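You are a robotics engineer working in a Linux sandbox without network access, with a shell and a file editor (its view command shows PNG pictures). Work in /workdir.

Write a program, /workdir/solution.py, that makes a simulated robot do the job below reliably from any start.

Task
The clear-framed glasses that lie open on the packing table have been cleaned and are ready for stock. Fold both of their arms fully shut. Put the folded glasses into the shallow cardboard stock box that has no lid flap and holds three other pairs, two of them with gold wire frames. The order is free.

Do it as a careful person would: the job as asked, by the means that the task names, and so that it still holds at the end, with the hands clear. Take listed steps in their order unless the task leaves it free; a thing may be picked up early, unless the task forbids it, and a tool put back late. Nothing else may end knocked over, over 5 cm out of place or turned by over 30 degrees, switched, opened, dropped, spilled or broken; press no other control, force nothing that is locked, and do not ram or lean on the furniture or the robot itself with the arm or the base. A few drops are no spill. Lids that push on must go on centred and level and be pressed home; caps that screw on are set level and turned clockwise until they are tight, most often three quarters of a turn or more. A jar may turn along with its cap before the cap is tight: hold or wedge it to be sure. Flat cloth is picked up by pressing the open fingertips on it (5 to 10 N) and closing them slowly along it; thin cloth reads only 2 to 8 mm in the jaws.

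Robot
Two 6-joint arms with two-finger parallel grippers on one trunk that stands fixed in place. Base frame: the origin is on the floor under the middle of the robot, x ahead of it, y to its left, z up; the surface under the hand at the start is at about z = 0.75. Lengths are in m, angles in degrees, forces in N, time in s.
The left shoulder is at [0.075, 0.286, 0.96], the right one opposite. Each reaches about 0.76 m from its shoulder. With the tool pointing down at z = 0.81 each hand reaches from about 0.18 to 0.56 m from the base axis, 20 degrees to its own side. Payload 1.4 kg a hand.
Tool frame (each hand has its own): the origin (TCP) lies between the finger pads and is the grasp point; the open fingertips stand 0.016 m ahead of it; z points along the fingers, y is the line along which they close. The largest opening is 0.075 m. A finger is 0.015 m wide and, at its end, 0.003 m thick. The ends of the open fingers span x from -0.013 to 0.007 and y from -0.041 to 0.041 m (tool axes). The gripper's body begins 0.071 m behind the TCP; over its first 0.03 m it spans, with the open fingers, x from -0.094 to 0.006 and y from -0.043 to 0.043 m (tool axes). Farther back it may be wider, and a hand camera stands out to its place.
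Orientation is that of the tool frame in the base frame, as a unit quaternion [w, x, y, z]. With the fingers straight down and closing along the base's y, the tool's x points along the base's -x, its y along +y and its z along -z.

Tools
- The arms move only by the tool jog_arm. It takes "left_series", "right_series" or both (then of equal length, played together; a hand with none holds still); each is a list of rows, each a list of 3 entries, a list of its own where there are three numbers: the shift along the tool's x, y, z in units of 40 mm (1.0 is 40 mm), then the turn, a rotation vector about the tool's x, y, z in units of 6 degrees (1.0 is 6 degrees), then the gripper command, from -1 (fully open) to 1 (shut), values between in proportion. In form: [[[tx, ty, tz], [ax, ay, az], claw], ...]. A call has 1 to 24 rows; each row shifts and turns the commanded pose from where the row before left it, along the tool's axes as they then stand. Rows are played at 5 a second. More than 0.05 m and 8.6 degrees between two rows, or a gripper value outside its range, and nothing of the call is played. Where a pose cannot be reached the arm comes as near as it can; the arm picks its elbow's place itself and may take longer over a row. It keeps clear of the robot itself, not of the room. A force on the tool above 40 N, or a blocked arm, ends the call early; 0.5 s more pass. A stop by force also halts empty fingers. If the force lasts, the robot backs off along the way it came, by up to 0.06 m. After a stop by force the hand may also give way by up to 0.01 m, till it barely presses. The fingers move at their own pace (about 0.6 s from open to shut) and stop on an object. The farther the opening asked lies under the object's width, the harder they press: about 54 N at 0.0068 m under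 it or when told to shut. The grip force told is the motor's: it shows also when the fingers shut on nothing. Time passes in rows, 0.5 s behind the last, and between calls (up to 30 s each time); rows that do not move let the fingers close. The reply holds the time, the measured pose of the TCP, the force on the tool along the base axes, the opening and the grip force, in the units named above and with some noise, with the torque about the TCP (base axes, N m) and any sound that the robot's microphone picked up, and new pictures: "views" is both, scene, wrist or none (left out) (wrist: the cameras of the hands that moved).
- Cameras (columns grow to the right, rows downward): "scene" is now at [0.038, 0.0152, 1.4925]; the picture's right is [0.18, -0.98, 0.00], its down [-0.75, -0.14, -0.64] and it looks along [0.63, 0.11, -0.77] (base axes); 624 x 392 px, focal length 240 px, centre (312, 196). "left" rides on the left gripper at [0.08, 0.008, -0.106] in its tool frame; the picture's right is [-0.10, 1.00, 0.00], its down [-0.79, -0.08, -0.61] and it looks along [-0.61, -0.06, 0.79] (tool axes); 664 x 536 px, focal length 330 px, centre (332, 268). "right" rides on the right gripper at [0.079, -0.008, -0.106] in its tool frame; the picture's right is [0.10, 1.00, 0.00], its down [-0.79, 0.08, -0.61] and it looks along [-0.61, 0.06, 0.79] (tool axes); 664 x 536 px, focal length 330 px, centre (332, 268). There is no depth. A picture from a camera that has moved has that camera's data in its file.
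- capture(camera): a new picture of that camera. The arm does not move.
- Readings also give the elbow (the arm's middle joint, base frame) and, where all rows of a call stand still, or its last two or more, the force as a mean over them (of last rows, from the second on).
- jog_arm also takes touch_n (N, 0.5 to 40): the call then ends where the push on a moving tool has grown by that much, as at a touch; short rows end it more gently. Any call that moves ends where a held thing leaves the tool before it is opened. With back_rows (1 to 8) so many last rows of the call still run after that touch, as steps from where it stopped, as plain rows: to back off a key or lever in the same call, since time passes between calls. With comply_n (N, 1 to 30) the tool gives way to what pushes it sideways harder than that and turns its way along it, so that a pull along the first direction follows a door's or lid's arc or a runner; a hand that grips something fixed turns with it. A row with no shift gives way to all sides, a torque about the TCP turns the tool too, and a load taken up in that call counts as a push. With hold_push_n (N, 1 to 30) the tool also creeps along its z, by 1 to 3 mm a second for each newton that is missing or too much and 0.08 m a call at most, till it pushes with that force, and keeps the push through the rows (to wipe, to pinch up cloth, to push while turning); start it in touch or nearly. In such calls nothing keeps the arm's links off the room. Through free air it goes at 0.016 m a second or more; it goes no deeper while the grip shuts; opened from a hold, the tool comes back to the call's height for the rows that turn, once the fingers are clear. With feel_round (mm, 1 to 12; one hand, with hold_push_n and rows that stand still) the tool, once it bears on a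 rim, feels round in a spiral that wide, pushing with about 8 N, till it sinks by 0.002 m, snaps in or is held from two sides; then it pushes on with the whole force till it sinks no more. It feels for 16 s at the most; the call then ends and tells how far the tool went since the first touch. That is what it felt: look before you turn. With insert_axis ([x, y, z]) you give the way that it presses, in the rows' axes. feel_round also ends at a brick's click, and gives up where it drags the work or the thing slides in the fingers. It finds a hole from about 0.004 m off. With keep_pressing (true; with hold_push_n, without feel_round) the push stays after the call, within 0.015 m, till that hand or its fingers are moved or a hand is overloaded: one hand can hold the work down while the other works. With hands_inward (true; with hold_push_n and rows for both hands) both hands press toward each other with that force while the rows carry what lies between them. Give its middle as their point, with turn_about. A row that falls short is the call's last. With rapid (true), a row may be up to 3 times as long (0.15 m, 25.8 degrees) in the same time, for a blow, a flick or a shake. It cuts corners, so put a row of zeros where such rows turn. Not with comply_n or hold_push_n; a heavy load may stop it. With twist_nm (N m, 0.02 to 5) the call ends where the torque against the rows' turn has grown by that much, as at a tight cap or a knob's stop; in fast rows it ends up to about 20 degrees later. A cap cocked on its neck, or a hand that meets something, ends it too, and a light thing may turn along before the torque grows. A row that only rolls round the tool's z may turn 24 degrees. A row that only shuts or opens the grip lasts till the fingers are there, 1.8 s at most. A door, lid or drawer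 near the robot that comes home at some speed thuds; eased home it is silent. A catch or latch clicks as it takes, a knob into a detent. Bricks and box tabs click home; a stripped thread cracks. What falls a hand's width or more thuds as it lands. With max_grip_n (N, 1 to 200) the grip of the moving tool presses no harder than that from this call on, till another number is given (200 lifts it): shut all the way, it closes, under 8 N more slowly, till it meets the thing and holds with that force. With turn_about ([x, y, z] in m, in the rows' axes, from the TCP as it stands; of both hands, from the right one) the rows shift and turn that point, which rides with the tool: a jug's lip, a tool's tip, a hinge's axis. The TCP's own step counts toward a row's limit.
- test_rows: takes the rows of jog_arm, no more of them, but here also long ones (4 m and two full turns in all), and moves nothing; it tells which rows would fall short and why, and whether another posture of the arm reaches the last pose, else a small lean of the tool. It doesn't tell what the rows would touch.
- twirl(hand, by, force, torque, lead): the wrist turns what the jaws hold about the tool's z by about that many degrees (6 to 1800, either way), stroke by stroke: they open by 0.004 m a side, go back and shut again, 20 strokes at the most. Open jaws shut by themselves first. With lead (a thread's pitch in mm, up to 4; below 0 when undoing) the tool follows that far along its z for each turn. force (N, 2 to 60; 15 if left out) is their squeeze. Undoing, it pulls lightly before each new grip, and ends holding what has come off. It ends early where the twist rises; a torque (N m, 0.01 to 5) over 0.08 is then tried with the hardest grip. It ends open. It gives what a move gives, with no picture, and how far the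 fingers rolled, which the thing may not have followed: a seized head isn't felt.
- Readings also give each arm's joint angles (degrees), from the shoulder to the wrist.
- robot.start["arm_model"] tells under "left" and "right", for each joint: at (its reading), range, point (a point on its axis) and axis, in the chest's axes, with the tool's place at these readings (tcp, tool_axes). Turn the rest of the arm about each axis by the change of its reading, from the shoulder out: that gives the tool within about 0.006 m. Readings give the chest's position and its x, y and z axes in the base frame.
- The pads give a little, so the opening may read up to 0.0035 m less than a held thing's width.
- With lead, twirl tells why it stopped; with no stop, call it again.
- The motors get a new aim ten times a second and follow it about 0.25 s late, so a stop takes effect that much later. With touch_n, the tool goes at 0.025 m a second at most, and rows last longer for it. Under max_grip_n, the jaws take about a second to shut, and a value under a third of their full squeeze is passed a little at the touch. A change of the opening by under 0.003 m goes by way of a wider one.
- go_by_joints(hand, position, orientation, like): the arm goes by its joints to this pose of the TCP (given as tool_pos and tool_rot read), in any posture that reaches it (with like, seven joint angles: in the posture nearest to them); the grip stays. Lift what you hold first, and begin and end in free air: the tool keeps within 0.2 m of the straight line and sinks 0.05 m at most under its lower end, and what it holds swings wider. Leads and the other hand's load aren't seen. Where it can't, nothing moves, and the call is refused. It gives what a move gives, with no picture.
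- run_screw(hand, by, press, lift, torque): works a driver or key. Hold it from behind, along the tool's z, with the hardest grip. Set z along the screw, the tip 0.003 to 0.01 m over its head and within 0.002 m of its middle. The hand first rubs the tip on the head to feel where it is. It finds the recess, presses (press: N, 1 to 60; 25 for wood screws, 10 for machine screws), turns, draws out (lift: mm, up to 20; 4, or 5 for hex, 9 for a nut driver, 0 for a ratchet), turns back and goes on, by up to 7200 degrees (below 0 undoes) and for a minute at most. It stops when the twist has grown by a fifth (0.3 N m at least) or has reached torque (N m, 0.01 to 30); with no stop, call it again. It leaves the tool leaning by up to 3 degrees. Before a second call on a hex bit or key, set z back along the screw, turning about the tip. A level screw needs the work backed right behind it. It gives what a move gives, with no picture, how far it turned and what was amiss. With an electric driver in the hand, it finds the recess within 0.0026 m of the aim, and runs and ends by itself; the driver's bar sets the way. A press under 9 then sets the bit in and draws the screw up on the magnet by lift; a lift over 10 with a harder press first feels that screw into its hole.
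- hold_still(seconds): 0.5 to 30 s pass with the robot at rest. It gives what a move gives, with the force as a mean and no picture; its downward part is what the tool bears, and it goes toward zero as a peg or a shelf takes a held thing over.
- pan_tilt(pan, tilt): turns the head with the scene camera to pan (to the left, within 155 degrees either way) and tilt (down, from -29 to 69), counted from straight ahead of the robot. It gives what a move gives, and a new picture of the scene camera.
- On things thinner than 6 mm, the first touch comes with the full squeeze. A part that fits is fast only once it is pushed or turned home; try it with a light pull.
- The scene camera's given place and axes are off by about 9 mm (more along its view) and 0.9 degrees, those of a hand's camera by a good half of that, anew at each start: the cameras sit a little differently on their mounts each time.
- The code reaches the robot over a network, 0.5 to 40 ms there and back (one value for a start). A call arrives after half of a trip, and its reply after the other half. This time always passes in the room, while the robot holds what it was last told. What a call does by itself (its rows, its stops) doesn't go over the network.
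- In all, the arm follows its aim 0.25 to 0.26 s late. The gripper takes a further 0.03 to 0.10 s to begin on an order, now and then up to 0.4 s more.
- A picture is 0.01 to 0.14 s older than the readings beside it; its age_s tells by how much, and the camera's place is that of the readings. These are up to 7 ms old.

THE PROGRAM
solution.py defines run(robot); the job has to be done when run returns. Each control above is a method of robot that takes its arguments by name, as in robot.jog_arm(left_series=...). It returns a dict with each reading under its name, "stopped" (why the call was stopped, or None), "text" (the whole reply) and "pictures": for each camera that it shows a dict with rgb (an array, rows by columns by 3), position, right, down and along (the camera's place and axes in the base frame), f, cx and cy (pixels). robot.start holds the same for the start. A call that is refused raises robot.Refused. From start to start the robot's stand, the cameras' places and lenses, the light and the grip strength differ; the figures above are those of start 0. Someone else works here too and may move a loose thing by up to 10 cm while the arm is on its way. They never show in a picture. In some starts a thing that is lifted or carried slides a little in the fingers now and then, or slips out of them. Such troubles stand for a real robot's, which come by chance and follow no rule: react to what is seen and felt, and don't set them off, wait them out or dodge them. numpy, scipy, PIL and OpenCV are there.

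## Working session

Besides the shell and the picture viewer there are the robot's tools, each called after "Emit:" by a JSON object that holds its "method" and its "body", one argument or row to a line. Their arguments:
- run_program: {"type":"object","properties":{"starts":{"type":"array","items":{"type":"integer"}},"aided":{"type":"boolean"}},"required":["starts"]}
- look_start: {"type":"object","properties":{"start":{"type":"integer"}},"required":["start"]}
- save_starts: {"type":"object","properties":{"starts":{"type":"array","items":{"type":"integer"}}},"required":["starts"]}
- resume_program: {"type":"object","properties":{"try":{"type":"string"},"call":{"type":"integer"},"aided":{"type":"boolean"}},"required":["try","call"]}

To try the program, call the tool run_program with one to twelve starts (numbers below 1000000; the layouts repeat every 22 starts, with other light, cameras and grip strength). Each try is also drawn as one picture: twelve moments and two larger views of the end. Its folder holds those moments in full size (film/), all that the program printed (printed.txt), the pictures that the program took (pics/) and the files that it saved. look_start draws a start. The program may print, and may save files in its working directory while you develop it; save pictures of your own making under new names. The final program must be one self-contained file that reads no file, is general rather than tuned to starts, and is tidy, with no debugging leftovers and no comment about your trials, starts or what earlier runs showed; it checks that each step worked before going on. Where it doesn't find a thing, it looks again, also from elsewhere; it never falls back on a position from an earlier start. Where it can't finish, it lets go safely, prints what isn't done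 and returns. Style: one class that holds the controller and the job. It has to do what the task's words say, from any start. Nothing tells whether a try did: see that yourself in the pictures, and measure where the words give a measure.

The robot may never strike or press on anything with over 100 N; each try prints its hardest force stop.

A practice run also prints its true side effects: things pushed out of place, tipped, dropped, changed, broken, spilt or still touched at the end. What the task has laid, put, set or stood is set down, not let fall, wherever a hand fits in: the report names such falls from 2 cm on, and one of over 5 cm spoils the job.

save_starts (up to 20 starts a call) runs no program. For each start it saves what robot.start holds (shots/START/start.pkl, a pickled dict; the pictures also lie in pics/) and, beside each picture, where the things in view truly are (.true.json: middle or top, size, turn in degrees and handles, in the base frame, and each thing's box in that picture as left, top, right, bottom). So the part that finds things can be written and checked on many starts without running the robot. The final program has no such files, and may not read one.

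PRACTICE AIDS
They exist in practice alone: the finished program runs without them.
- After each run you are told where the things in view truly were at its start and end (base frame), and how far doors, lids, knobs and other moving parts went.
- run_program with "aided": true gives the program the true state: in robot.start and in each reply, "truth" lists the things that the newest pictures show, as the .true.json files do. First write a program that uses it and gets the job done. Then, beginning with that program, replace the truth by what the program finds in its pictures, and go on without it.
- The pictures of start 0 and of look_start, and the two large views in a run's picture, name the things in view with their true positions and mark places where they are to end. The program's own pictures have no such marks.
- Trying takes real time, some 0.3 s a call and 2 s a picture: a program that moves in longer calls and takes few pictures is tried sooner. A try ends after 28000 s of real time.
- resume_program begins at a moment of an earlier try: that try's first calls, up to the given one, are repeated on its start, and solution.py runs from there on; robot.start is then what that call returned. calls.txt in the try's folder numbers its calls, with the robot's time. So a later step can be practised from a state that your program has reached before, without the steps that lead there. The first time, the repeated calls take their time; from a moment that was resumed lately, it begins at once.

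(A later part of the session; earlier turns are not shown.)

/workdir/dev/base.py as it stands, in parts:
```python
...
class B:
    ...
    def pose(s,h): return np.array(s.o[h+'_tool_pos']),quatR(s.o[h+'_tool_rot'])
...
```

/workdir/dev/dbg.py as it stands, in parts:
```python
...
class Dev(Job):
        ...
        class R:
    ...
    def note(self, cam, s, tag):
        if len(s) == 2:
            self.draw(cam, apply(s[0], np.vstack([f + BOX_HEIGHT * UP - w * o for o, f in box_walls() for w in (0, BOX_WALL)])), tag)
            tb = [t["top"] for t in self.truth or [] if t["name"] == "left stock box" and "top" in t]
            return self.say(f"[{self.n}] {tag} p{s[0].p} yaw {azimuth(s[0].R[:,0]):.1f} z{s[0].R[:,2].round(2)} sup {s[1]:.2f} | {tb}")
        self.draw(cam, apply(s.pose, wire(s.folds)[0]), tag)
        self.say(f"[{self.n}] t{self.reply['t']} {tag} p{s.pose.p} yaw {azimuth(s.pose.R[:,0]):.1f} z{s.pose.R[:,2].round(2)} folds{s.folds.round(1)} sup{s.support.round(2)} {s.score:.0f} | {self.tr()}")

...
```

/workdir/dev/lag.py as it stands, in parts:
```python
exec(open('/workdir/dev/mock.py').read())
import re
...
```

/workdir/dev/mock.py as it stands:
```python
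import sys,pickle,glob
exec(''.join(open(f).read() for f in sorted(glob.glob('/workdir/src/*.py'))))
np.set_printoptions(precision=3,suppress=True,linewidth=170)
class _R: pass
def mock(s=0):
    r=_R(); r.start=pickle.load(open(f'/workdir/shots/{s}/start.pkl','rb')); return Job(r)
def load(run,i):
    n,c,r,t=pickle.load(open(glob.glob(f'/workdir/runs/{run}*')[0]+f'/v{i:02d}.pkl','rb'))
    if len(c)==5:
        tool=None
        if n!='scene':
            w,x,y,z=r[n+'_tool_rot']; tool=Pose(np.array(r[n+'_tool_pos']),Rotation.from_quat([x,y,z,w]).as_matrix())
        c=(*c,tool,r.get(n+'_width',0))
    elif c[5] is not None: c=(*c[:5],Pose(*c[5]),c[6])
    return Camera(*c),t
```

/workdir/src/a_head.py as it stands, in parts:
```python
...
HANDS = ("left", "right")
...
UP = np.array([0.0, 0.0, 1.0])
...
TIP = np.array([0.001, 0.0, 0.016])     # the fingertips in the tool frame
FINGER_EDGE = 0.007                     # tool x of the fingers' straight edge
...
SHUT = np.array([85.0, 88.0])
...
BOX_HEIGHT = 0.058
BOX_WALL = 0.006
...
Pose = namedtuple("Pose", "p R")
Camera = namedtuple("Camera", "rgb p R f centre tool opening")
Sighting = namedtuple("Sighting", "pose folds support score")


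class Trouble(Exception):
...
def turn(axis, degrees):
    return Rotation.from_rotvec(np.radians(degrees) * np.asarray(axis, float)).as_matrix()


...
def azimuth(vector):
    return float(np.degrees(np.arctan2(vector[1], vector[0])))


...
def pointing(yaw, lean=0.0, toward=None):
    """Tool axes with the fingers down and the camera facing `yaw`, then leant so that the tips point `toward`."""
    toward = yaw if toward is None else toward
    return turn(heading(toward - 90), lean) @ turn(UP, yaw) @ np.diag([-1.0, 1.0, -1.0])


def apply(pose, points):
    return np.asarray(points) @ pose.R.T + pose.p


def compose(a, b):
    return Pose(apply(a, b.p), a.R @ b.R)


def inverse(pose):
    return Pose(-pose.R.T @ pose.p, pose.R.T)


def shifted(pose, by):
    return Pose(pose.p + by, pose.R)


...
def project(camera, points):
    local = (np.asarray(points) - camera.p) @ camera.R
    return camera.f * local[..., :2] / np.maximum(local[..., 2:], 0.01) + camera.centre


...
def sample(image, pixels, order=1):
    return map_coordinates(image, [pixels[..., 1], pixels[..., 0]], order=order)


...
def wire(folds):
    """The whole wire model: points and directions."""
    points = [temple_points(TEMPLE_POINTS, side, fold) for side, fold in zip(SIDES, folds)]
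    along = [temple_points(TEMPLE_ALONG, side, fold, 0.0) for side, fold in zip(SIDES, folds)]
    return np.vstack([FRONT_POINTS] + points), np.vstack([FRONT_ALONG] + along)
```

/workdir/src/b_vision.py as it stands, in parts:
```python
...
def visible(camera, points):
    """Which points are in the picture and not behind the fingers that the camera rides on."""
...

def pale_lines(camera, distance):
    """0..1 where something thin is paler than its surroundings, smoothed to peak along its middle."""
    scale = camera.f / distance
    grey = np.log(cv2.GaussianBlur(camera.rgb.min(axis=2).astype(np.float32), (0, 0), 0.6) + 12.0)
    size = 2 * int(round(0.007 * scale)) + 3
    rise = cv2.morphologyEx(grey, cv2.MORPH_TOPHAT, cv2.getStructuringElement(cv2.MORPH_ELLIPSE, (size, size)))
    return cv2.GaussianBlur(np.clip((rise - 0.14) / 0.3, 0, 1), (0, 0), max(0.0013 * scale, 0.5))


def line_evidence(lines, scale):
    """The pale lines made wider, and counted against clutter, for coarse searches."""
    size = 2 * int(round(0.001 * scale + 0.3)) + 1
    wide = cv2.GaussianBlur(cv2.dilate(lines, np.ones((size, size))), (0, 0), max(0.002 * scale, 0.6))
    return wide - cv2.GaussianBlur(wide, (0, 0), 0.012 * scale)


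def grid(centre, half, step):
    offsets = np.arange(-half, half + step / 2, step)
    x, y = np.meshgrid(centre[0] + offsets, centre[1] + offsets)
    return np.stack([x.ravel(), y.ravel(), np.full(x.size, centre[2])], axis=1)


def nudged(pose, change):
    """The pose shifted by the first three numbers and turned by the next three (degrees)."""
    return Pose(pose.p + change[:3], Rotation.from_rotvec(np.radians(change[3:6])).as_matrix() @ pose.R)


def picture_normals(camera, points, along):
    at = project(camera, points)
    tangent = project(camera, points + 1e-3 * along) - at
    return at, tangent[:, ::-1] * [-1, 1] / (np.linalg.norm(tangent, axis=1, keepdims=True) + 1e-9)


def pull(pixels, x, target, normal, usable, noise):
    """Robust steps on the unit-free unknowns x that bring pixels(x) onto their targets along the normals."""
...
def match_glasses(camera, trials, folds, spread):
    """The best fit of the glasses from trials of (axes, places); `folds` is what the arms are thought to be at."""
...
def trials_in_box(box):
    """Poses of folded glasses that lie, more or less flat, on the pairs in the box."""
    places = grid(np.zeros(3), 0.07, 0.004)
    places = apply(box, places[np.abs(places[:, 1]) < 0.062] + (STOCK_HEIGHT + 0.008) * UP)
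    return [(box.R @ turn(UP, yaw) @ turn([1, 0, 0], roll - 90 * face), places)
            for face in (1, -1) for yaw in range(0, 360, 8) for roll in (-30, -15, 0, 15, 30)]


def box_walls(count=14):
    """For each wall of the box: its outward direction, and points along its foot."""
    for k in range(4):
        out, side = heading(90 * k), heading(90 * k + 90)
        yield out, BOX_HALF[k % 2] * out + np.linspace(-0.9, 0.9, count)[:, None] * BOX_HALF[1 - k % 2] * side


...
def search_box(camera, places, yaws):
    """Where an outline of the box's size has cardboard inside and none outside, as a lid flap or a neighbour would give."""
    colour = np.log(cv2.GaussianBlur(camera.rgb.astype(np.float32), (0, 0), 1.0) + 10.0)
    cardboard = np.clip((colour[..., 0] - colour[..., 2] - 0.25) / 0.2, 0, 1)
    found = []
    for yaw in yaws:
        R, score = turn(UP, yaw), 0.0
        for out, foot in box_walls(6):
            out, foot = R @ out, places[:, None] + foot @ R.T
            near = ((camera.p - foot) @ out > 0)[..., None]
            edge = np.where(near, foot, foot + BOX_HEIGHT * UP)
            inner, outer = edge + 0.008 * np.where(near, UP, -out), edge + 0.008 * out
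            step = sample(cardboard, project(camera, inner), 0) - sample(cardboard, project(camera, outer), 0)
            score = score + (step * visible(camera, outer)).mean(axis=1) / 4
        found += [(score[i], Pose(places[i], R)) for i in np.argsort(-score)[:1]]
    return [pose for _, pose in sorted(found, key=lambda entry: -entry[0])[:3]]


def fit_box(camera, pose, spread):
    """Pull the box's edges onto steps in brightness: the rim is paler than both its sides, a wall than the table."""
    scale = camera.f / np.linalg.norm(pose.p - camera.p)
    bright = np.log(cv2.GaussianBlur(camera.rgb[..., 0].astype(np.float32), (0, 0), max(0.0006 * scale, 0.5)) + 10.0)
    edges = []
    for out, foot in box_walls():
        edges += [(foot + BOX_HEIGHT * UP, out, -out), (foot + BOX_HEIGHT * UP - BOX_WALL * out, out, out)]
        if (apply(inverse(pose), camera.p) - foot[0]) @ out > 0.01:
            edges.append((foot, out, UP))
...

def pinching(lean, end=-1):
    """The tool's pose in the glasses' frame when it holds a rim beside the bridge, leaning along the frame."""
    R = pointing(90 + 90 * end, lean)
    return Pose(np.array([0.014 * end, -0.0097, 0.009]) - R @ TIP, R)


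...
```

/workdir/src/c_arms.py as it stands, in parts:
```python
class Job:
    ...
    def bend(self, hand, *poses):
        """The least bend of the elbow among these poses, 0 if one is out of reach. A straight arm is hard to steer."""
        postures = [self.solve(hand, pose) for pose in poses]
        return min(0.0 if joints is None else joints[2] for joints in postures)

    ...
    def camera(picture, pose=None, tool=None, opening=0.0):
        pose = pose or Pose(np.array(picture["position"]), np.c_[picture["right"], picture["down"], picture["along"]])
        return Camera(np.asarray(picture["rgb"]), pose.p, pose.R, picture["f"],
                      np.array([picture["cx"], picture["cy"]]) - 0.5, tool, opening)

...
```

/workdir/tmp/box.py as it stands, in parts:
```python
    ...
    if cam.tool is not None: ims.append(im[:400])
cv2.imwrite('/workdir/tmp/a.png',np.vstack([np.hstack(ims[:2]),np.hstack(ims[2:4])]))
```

```bash
cd /workdir && cat > dev/boxtest.py <<'E'
exec(open('/workdir/dev/mock.py').read())
import time
views=[l.split() for l in open('/workdir/tmp/boxviews.txt')]
tiles=[]
for run,i in views:
    cam,t=load(run,int(i))
    tb=[x for x in t if x['name']=='left stock box' and 'top' in x][0]['top']
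    box=Pose(np.array([tb[0],tb[1],.75]),turn(UP,-45))
    t0=time.time()
    fits=[fit_box(cam,shifted(box,d),(0.015,3.0)) for d in grid(np.zeros(3),.04,.02)]
    fits.sort(key=lambda f:-f[1])
    print(run,i,f'{time.time()-t0:.1f}s',' | '.join(f"{(1e3*(p.p-box.p)).round(0)} {s:.2f}" for p,s in fits[:4]))
    im=cam.rgb[:,:,::-1].copy()
    pts=apply(fits[0][0],np.vstack([f+BOX_HEIGHT*UP-w*o for o,f in box_walls() for w in (0,BOX_WALL)]+[f for o,f in box_walls()]))
    for u in project(cam,pts): cv2.circle(im,tuple(np.round(np.clip(u,-999,999)).astype(int)),2,(0,0,255),-1)
    cv2.putText(im,f'{run[2:]} {i} {fits[0][1]:.2f}',(5,25),0,.9,(0,255,255),2)
    tiles.append(cv2.resize(im[:400],None,fx=.55,fy=.55,interpolation=cv2.INTER_AREA))
while len(tiles)%4: tiles.append(tiles[0]*0)
cv2.imwrite('/workdir/tmp/a.png',np.vstack([np.hstack(tiles[k:k+4]) for k in range(0,len(tiles),4)]))
E
python3 dev/boxtest.py
```

```text
022_start0 43 0.2s [-1.  1.  1.] 0.88 | [-1.  1.  1.] 0.86 | [-1.  2.  1.] 0.84 | [-11.   9.   0.] 0.66
022_start0 45 0.2s [-9.  2. -0.] 0.88 | [-11.   4.  -0.] 0.87 | [-4. -0.  1.] 0.84 | [-12.   6.  -0.] 0.84
022_start0 47 0.2s [-3.  3.  2.] 0.82 | [-5.  5.  2.] 0.82 | [-2.  2.  2.] 0.81 | [-3.  3.  2.] 0.81
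022_start1 67 0.3s [2. 0. 3.] 0.87 | [ 3. -7.  3.] 0.71 | [-42.  41.   2.] 0.70 | [-33.  33.   1.] 0.68
022_start1 69 0.3s [-14.   8.   0.] 0.85 | [-3. -0.  3.] 0.83 | [-9.  4.  2.] 0.83 | [-50.  44.   1.] 0.80
022_start1 71 0.3s [-6.  6.  4.] 0.95 | [-2.  2.  2.] 0.93 | [-5.  5.  3.] 0.93 | [-2.  2.  3.] 0.92
022_start2 46 0.3s [ -9.   1. -11.] 0.90 | [-10.   1. -10.] 0.83 | [-1. 17. -0.] 0.63 | [-41.  33.  -9.] 0.62
022_start2 48 0.3s [-11.  23. -11.] 0.72 | [-24. -36.  -3.] 0.62 | [ 5. 29.  1.] 0.61 | [-39. -31.   0.] 0.58
022_start2 50 0.3s [-14.   8. -10.] 0.97 | [-15.  10.  -9.] 0.97 | [-13.   8. -10.] 0.96 | [-34.  23.  -3.] 0.78
022_start3 44 0.3s [ 4. -0.  5.] 0.85 | [ 4. -1.  4.] 0.79 | [21. 17.  5.] 0.64 | [-19. -21.   5.] 0.57
022_start3 46 0.3s [ 3. -4.  6.] 0.89 | [ 3. -3.  6.] 0.87 | [ 7. -2.  3.] 0.73 | [-33.  31.   5.] 0.63
022_start3 48 0.2s [-27.  27.   4.] 0.86 | [ 1. -1.  4.] 0.82 | [-3.  2.  4.] 0.81 | [-35.  34.   3.] 0.79
022_start3 50 0.3s [4. 2. 4.] 0.94 | [1. 5. 5.] 0.94 | [4. 1. 4.] 0.93 | [4. 2. 4.] 0.93
020_start0 44 0.2s [ 44. -48.  -5.] 0.60 | [ 12. -23.   2.] 0.56 | [ 21. -34.   3.] 0.54 | [ 30. -39.  -0.] 0.54
020_start0 46 0.3s [ 16. -17.  -1.] 0.84 | [-2.  1.  1.] 0.83 | [-5.  4.  1.] 0.83 | [-14.  12.  -2.] 0.82
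020_start0 48 0.3s [-25.  19.  -0.] 0.89 | [-28.  22.  -0.] 0.87 | [-21.  16.  -0.] 0.84 | [-13.   7.   0.] 0.83
```

View /workdir/tmp/a.png

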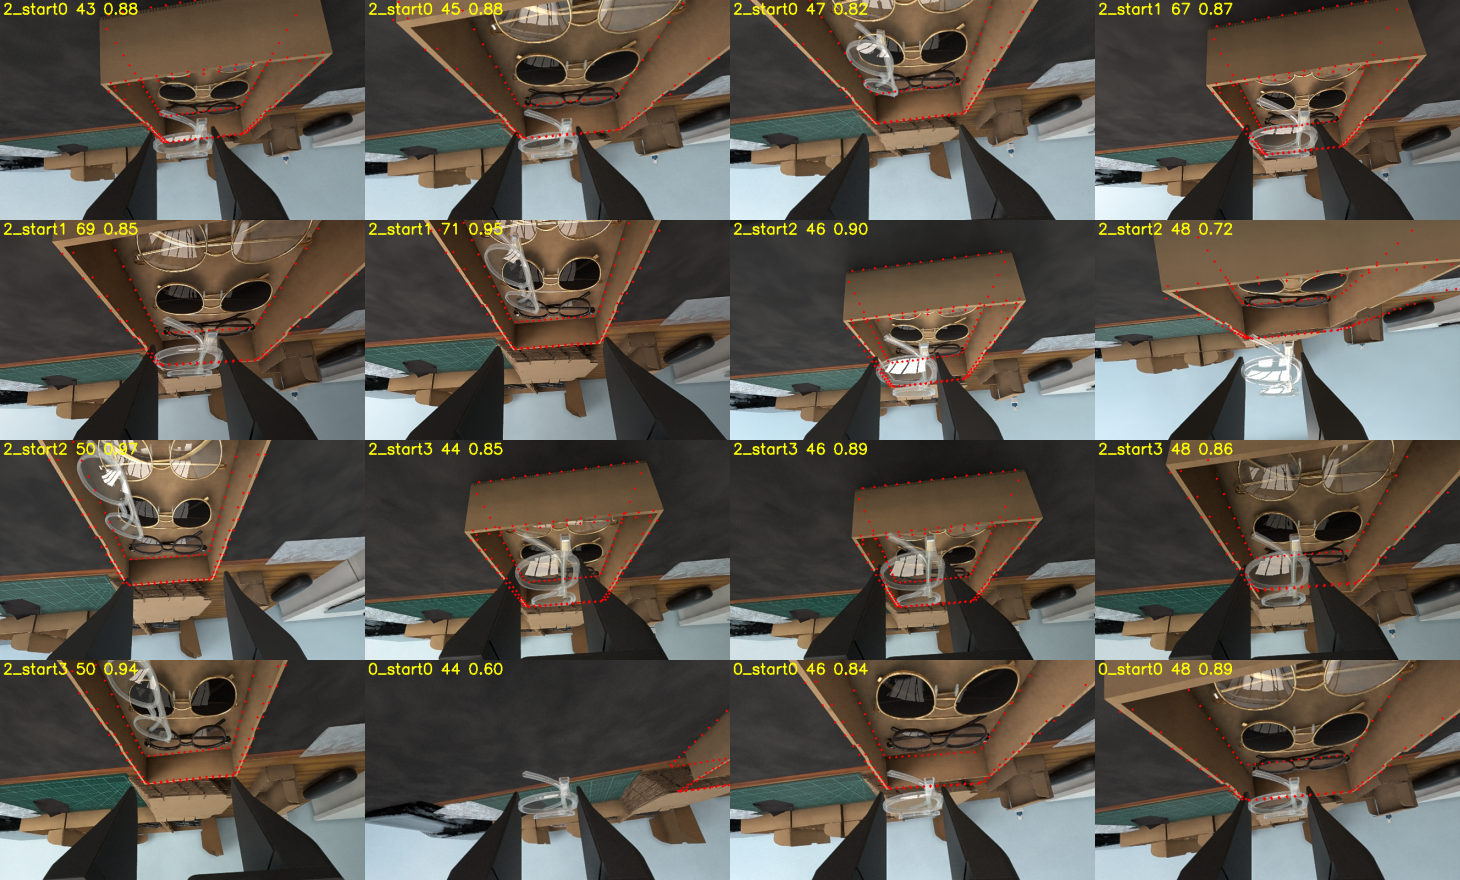

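```bash
cd /workdir && python3 - <<'E'
import re
s=open('src/b_vision.py').read()
old=s[s.index('def fit_box('):s.index('def pinching(')]
new='''def fit_box(camera, bright, pose, spread, reaches=(24, 14, 8, 4, 2)):
    """Pull the box's edges onto steps in brightness: the rim is paler than both its sides, a wall than the table."""
    scale = camera.f / np.linalg.norm(pose.p - camera.p)
    edges = []
    for out, foot in box_walls():
        edges += [(foot + BOX_HEIGHT * UP, out, -out), (foot + BOX_HEIGHT * UP - BOX_WALL * out, out, out)]
        if (apply(inverse(pose), camera.p) - foot[0]) @ out > 0.01:
            edges.append((foot, out, UP))
    points = np.vstack([line for line, _, _ in edges])
    along = np.vstack([np.tile(np.cross(UP, out), (len(line), 1)) for line, out, _ in edges])
    paler = np.vstack([np.tile(side, (len(line), 1)) for line, _, side in edges])
    doubt, x = np.repeat(spread, 3), np.zeros(6)

    def pixels(x):
        return project(camera, apply(nudged(pose, x * doubt), points))

    for reach in reaches:
        moved = nudged(pose, x * doubt)
        at, normal = picture_normals(camera, apply(moved, points), along @ moved.R.T)
        normal *= np.sign(((project(camera, apply(moved, points + 1e-3 * paler)) - at) * normal).sum(axis=1))[:, None]
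        steps = np.linspace(-1, 1, 61) * max(reach * 1e-3 * scale, 1.5)
        spots, half = at[:, None] + normal[:, None] * steps[:, None], max(0.001 * scale, 0.8) * normal[:, None]
        rise = np.minimum(sample(bright, spots + half), sample(bright, spots + 2 * half)) - sample(bright, spots - half)
        best = (rise * (1 - 0.5 * (steps / steps[-1]) ** 2)).argmax(axis=1)
        shown = visible(camera, apply(moved, points))
        usable = shown & (rise[np.arange(len(at)), best] > 0.06)
        x = pull(pixels, x, at + normal * steps[best, None], normal, usable, max(0.0002 * reach * scale, 0.4))
    return BoxSighting(nudged(pose, x * doubt), usable.sum() / max(shown.sum(), 50), usable.sum() - (shown & ~usable).sum())


def match_box(camera, starts, spread, reaches=(24, 14, 8, 4, 2)):
    """The best fit of the box from these starting poses."""
    scale = camera.f / np.linalg.norm(starts[0].p - camera.p)
    bright = np.log(cv2.GaussianBlur(camera.rgb[..., 0].astype(np.float32), (0, 0), max(0.0006 * scale, 0.5)) + 10.0)
    return max((fit_box(camera, bright, pose, spread, reaches) for pose in starts), key=lambda fit: fit.score)


'''.replace("pose, spread, reaches=(24, 14, 8, 4, 2)):\n    \"\"\"Pull","pose, spread, reaches):\n    \"\"\"Pull")
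open('src/b_vision.py','w').write(s.replace(old,new))
s=open('src/a_head.py').read()
s=s.replace('''Sighting = namedtuple("Sighting", "pose folds support score")
''','''Sighting = namedtuple("Sighting", "pose folds support score")
BoxSighting = namedtuple("BoxSighting", "pose support score")
''')
open('src/a_head.py','w').write(s)
E
cat > dev/boxtest.py <<'E'
exec(open('/workdir/dev/mock.py').read())
import time
rng=np.random.default_rng(0)
for run,i,j in [('022_start0',43,45),('022_start1',67,69),('022_start2',46,None),('022_start3',44,48),('022_start3',46,48)]:
    cam,t=load(run,int(i))
    tb=[x for x in t if x['name']=='left stock box' and 'top' in x][0]['top']
    box=Pose(np.array([tb[0],tb[1],.75]),turn(UP,-45))
    for reaches in ((24,14,8,4,2),(16,10,6,3,2)):
        out=[];t0=time.time()
        for k in range(6):
            b=nudged(box,rng.normal(size=6)*[.015,.015,.008,1.5,1.5,2])
            f=match_box(cam,[shifted(b,d) for d in grid(np.zeros(3),.045,.015)],(0.015,3.0),reaches)
            s=f"{(1e3*(f.pose.p-box.p)).round(0)} {f.support:.2f}"
            if j and k<1:
                g=match_box(load(run,j)[0],[f.pose],(0.005,1.5),(8,5,3,2)); s+=f" => {(1e3*(g.pose.p-box.p)).round(0)} {g.support:.2f}"
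            out.append(s)
        print(run,i,reaches[0],f'{(time.time()-t0)/6:.1f}s',re.sub(' +',' ',' | '.join(out)) if (re:=__import__('re')) else '')
E
sed -i 's/^import time/import time,re/; s/ if (re:=__import__(.re.)) else ..//' dev/boxtest.py; python3 dev/boxtest.py
```

```text
022_start0 43 24 0.5s [-1. 1. 1.] 0.88 => [-4. -0. 1.] 0.83 | [-1. 1. 1.] 0.88 | [-0. 0. 1.] 0.86 | [-1. 1. 1.] 0.85 | [-0. 1. 1.] 0.87 | [-0. 0. 1.] 0.86
022_start0 43 16 0.5s [-1. 1. 1.] 0.85 => [-4. -0. 1.] 0.83 | [-0. 1. 1.] 0.89 | [-0. 0. 1.] 0.88 | [-1. 1. 1.] 0.87 | [-37. 11. 15.] 0.71 | [-1. 1. 1.] 0.88
022_start1 67 24 0.5s [-1. -1. 6.] 0.88 => [-3. -3. 6.] 0.77 | [-1. -1. 6.] 0.88 | [1. 1. 2.] 0.91 | [2. 0. 2.] 0.89 | [1. 1. 2.] 0.90 | [-1. -1. 6.] 0.87
022_start1 67 16 0.5s [2. 0. 2.] 0.87 => [-2. -1. 2.] 0.89 | [-3. 5. 3.] 0.83 | [-1. -1. 6.] 0.85 | [2. 0. 2.] 0.86 | [-1. 2. 2.] 0.90 | [2. 0. 2.] 0.88
022_start2 46 24 0.5s [ -5. 3. -17.] 0.95 | [ -9. 1. -11.] 0.90 | [ -9. 1. -11.] 0.90 | [ 4. -47. 15.] 0.70 | [-11. 1. -10.] 0.82 | [ -5. 3. -17.] 0.95
022_start2 46 16 0.5s [-14. 0. -6.] 0.76 | [-10. 1. -11.] 0.88 | [ -9. 0. -11.] 0.89 | [ -9. 0. -11.] 0.89 | [ -9. 1. -11.] 0.90 | [ -9. 1. -11.] 0.88
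022_start3 44 24 0.5s [2. 1. 4.] 0.77 => [ 0. -0. 5.] 0.81 | [ 4. -0. 4.] 0.87 | [ 4. -0. 5.] 0.88 | [ 4. -0. 5.] 0.81 | [ 4. -0. 4.] 0.88 | [ 4. -0. 5.] 0.86
022_start3 44 16 0.5s [ 4. -0. 5.] 0.87 => [ 0. -0. 5.] 0.81 | [ 4. -0. 5.] 0.86 | [ 4. -0. 5.] 0.85 | [ 4. -0. 5.] 0.83 | [ 17. 3. -10.] 0.76 | [ 18. 3. -11.] 0.70
022_start3 46 24 0.5s [ 3. -4. 6.] 0.86 => [ 2. -3. 5.] 0.80 | [ 3. -4. 6.] 0.88 | [ 2. -4. 6.] 0.86 | [ 3. -4. 6.] 0.88 | [ 3. -4. 6.] 0.89 | [ 3. -4. 6.] 0.88
022_start3 46 16 0.5s [ 3. -4. 6.] 0.88 => [ 3. -4. 4.] 0.80 | [ 3. -4. 6.] 0.90 | [ 3. -4. 6.] 0.87 | [ 3. -4. 6.] 0.88 | [10. -1. -2.] 0.72 | [ 3. -4. 6.] 0.89
```

```bash
cd /workdir && cat > dev/t1.py <<'E'
exec(open('/workdir/dev/mock.py').read())
rows=[]
for run,i in [('022_start0',48),('022_start1',72),('022_start2',51),('022_start3',51)]:
    cam,t=load(run,i)
    L=pale_lines(cam,0.15)
    c=np.log(cv2.GaussianBlur(cam.rgb.astype(np.float32),(0,0),1.0)+10)
    sat=np.clip(1-(c[...,0]-c[...,2])/0.6,0,1)
    a=cam.rgb[:260,120:480,::-1]
    g=lambda x: cv2.cvtColor((x[:260,120:480]*255).astype(np.uint8),cv2.COLOR_GRAY2BGR)
    rows.append(np.vstack([a,g(L),g(sat)]))
cv2.imwrite('/workdir/tmp/a.png',np.hstack(rows))
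E
python3 dev/t1.py
```

```text
(no output)
```

View /workdir/tmp/a.png

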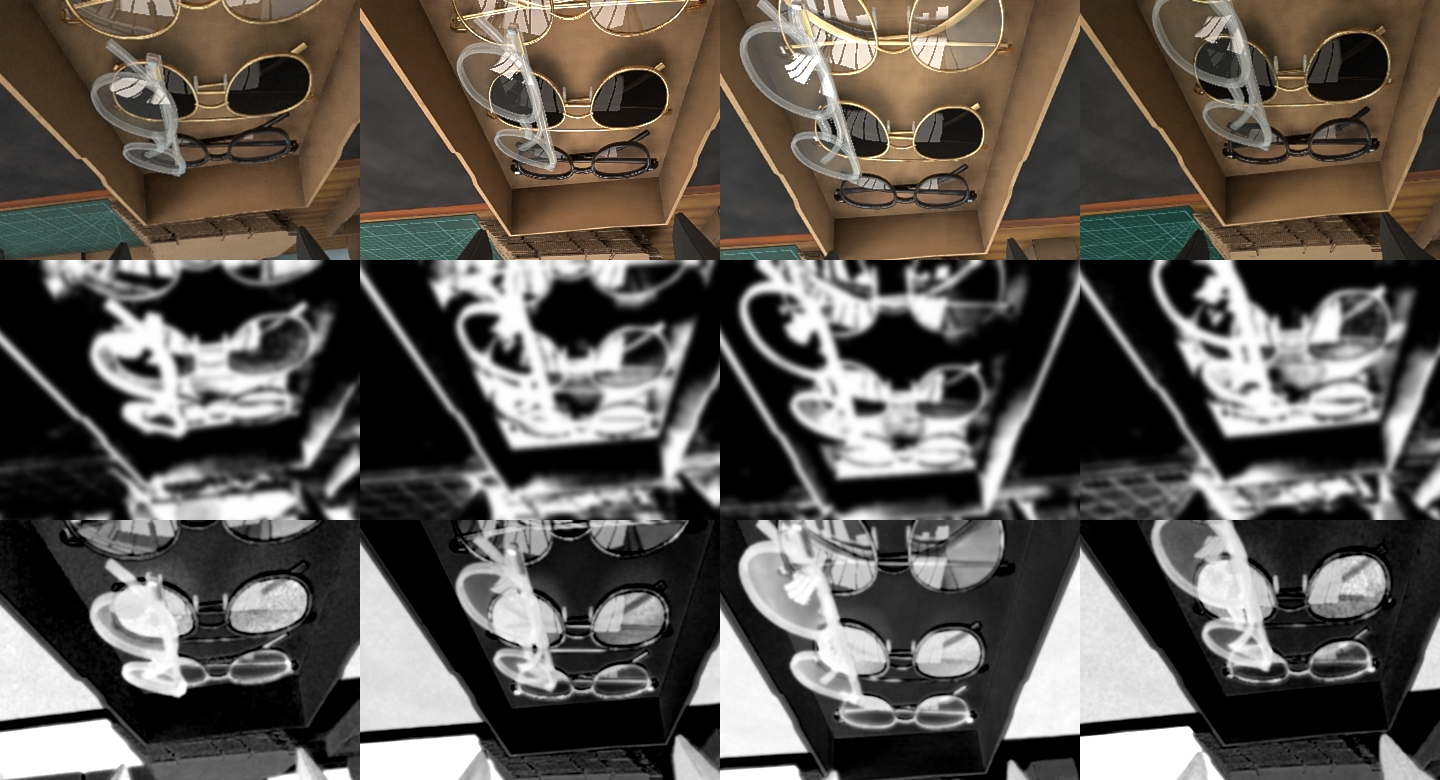

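```bash
cd /workdir && cat > dev/t1.py <<'E'
exec(open('/workdir/dev/mock.py').read())
def pale2(camera, distance):
    scale = camera.f / distance
    rgb=camera.rgb.astype(np.float32)
    low=cv2.GaussianBlur(rgb.min(axis=2), (0, 0), 0.6)
    soft=cv2.GaussianBlur(rgb,(0,0),1.0)
    tint=np.ptp(soft,axis=2)-0.12*soft.max(axis=2)
    grey=np.log(np.maximum(low-np.maximum(tint,0),0.35*low)+20.0)
    size = 2 * int(round(0.007 * scale)) + 3
    rise = cv2.morphologyEx(grey, cv2.MORPH_TOPHAT, cv2.getStructuringElement(cv2.MORPH_ELLIPSE, (size, size)))
    return cv2.GaussianBlur(np.clip((rise - 0.14) / 0.3, 0, 1), (0, 0), max(0.0013 * scale, 0.5))
rows=[]
for run,i in [('022_start1',72),('022_start2',51),('022_start2',47),('022_start2',48)]:
    cam,t=load(run,i)
    sl=(slice(0,260),slice(120,480)) if i>50 else (slice(130,390),slice(160,520))
    g=lambda x: cv2.cvtColor((x[sl]*255).astype(np.uint8),cv2.COLOR_GRAY2BGR)
    rows.append(np.vstack([cam.rgb[sl][:,:,::-1],g(pale_lines(cam,.17)),g(pale2(cam,.17))]))
cv2.imwrite('/workdir/tmp/a.png',np.hstack(rows))
E
python3 dev/t1.py
```

```text
(no output)
```

View /workdir/tmp/a.png

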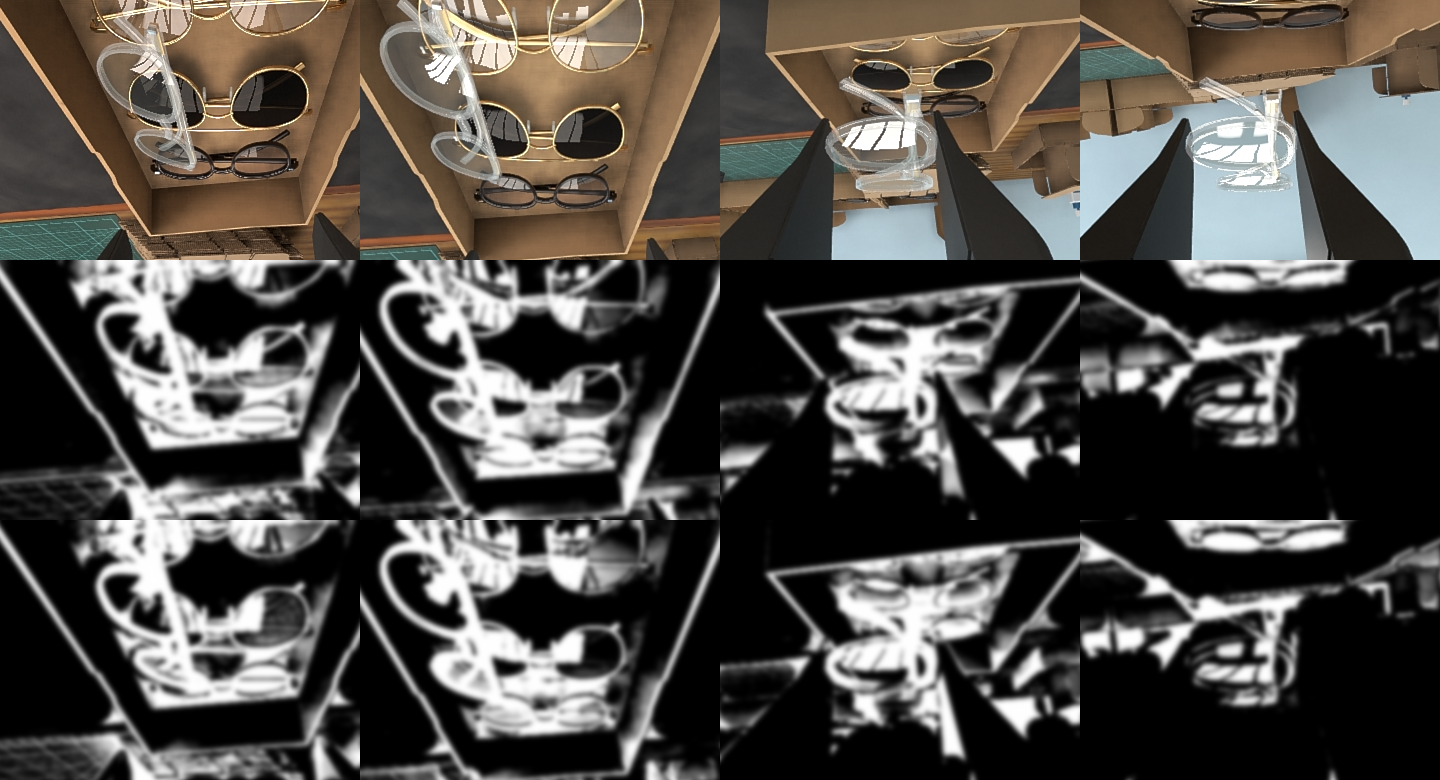

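```bash
cd /workdir && python3 - <<'E'
s=open('src/b_vision.py').read()
old=s[s.index('def pale_lines('):s.index('def line_evidence(')]
new='''def warmth(camera):
    """How much more red than blue the picture is: near 0 for what has no colour, 0.5 and more for cardboard and gold."""
    colour = np.log(cv2.GaussianBlur(camera.rgb.astype(np.float32), (0, 0), 1.0) + 10.0)
    return colour[..., 0] - colour[..., 2]


def pale_lines(camera, distance):
    """0..1 where something thin and colourless is paler than its surroundings, smoothed to peak along its middle."""
    scale = camera.f / distance
    grey = np.log(cv2.GaussianBlur(camera.rgb.min(axis=2).astype(np.float32), (0, 0), 0.6) + 12.0)
    size = 2 * int(round(0.007 * scale)) + 3
    rise = cv2.morphologyEx(grey, cv2.MORPH_TOPHAT, cv2.getStructuringElement(cv2.MORPH_ELLIPSE, (size, size)))
    lines = np.clip((rise - 0.14) / 0.3, 0, 1)
    if camera.tool is not None:
        lines *= np.clip((0.4 - warmth(camera)) / 0.15, 0, 1)
    return cv2.GaussianBlur(lines, (0, 0), max(0.0013 * scale, 0.5))


'''
s=s.replace(old,new)
s=s.replace('''    colour = np.log(cv2.GaussianBlur(camera.rgb.astype(np.float32), (0, 0), 1.0) + 10.0)
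    cardboard = np.clip((colour[..., 0] - colour[..., 2] - 0.25) / 0.2, 0, 1)
''','''    cardboard = np.clip((warmth(camera) - 0.25) / 0.2, 0, 1)
''')
open('src/b_vision.py','w').write(s)
E
cat > dev/t1.py <<'E'
exec(open('/workdir/dev/mock.py').read())
import time
rows=[]
for run,i in [('022_start0',48),('022_start1',72),('022_start2',51),('022_start3',51)]:
    cam,t=load(run,i)
    tb=[x for x in t if x['name']=='left stock box' and 'top' in x][0]['top']
    box=Pose(np.array([tb[0],tb[1],.75]),turn(UP,-45))
    box=match_box(cam,[shifted(box,d) for d in grid(np.zeros(3),.03,.015)],(0.015,3.0)).pose
    t0=time.time(); s=match_glasses(cam,trials_in_box(box),SHUT,(0.008,8.,4.))
    print(run,time.time()-t0,s.pose.p,azimuth(s.pose.R[:,0]),s.pose.R[:,1],s.support,s.score, np.percentile(warmth(cam)[450:,250:400],50))
    sl=(slice(0,260),slice(120,480))
    im=cam.rgb[:,:,::-1].copy()
    for u in project(cam,apply(s.pose,wire(s.folds)[0])): cv2.circle(im,tuple(np.round(u).astype(int)),1,(0,0,255),-1)
    g=lambda x: cv2.cvtColor((x[sl]*255).astype(np.uint8),cv2.COLOR_GRAY2BGR)
    rows.append(np.vstack([im[sl],g(pale_lines(cam,.17))]))
cv2.imwrite('/workdir/tmp/a.png',np.hstack(rows))
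E
python3 dev/t1.py
```

```text
022_start0 1.9363584518432617 [0.679 0.055 0.78 ] 132.02988730807115 [ 0.158  0.22  -0.963] [1.    0.958 1.   ] 77.5 0.081079364
022_start1 1.9130418300628662 [0.667 0.143 0.781] 139.57531753416234 [ 0.148  0.299 -0.943] [0.938 0.875 1.   ] 71.5 0.09468925
022_start2 1.9503319263458252 [0.562 0.155 0.771] 135.57448927134934 [ 0.075  0.282 -0.956] [1.    0.913 0.917] 82.0 0.008934975
022_start3 1.8614914417266846 [0.631 0.116 0.786] 134.99302609645758 [ 0.144  0.294 -0.945] [1.   0.95 1.  ] 72.5 0.06111002
```

View /workdir/tmp/a.png

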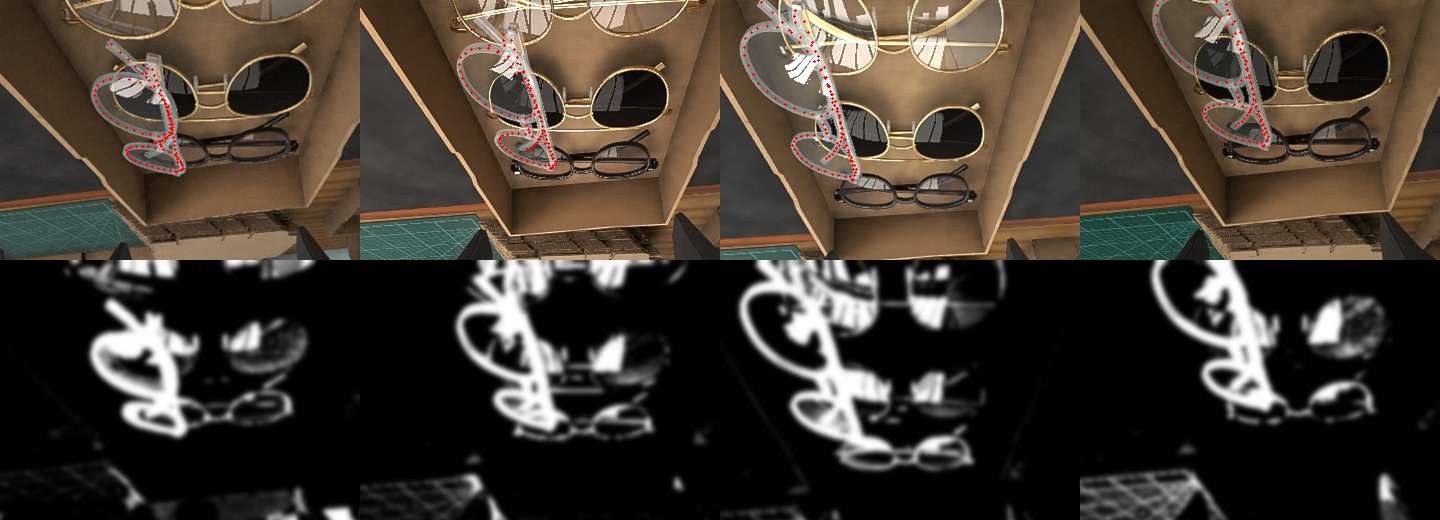

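```bash
cd /workdir && cat > dev/t1.py <<'E'
exec(open('/workdir/dev/mock.py').read())
out=[]
for s in range(26):
    j=mock(s); r=[]
    for n in ('left','right','scene'):
        cam=j.camera(j.robot.start['pictures'][n]); w=warmth(cam)
        v=w[(cam.rgb.max(axis=2)<110)&(cam.rgb.max(axis=2)>35)&(np.ptp(cam.rgb,axis=2)<25)]
        r.append(f"{np.median(v):.2f}")
    out.append('/'.join(r))
print(' '.join(out))
for s,c in ((0,(.694,.086)),(1,(.694,.156)),(2,(.623,.156))):
    j=mock(s); box=Pose(np.array([*c,.75]),turn(UP,-45))
    print(s,[(back,lean,round(j.bend('left',compose(box,Pose(np.array([-back,0,.17]),pointing(0,lean)))))) for back in (.12,.16) for lean in (15,25,35)])
j=mock(0)
def top(y,h,lean):
    R=pointing(-90,lean); return Pose(np.array([0,y,h])-R@[FINGER_EDGE,0,TIP[2]],R)
for hand in HANDS:
  for p in ((.46,-.08),(.40,-.1),(.52,-.06),(.5,0)):
    print(hand,p,[(yaw,[round(j.bend(hand,*[compose(Pose(np.array([*p,.75]),turn(UP,yaw)),top(y,h,l)) for y,h in ((-.03,.09),(-.03,.02),(.04,.02))])) for l in (20,42)]) for yaw in range(0,200,30)])
E
python3 dev/t1.py
```

```text
0.02/0.06/0.02 0.06/0.05/0.09 0.01/-0.04/-0.03 0.05/0.07/0.04 0.04/0.03/-0.00 -0.07/-0.07/-0.06 0.01/-0.00/-0.00 -0.04/-0.07/-0.10 -0.06/-0.00/-0.02 0.03/0.01/0.06 -0.04/0.04/0.17 0.10/0.10/0.21 0.04/0.20/0.05 -0.10/-0.05/-0.04 0.12/0.03/0.04 0.18/0.11/0.11 0.10/0.09/0.07 -0.02/-0.02/-0.02 0.09/0.17/0.07 -0.01/-0.05/0.10 -0.06/-0.04/-0.08 -0.04/-0.07/-0.04 -0.01/0.08/0.04 0.06/0.01/-0.07 0.02/-0.01/0.05 -0.04/-0.02/-0.14
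0 [(0.12, 15, 0), (0.12, 25, 0), (0.12, 35, 48), (0.16, 15, 0), (0.16, 25, 42), (0.16, 35, 65)]
1 [(0.12, 15, 0), (0.12, 25, 0), (0.12, 35, 50), (0.16, 15, 0), (0.16, 25, 45), (0.16, 35, 65)]
2 [(0.12, 15, 50), (0.12, 25, 68), (0.12, 35, 83), (0.16, 15, 66), (0.16, 25, 80), (0.16, 35, 91)]
left (0.46, -0.08) [(0, [0, 61]), (30, [0, 75]), (60, [0, 75]), (90, [0, 63]), (120, [0, 0]), (150, [0, 0]), (180, [0, 0])]
left (0.4, -0.1) [(0, [0, 77]), (30, [24, 86]), (60, [24, 85]), (90, [0, 71]), (120, [0, 35]), (150, [0, 0]), (180, [0, 0])]
left (0.52, -0.06) [(0, [0, 28]), (30, [0, 57]), (60, [0, 61]), (90, [0, 48]), (120, [0, 0]), (150, [0, 0]), (180, [0, 0])]
left (0.5, 0) [(0, [0, 63]), (30, [0, 80]), (60, [0, 84]), (90, [0, 77]), (120, [0, 54]), (150, [0, 0]), (180, [0, 0])]
right (0.46, -0.08) [(0, [0, 0]), (30, [69, 63]), (60, [71, 91]), (90, [73, 105]), (120, [73, 109]), (150, [73, 104]), (180, [71, 90])]
right (0.4, -0.1) [(0, [0, 0]), (30, [92, 86]), (60, [94, 109]), (90, [95, 121]), (120, [96, 125]), (150, [95, 122]), (180, [94, 110])]
right (0.52, -0.06) [(0, [0, 0]), (30, [0, 0]), (60, [28, 68]), (90, [33, 85]), (120, [34, 89]), (150, [33, 83]), (180, [27, 64])]
right (0.5, 0) [(0, [0, 0]), (30, [0, 0]), (60, [0, 54]), (90, [0, 77]), (120, [0, 84]), (150, [0, 80]), (180, [0, 63])]
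```

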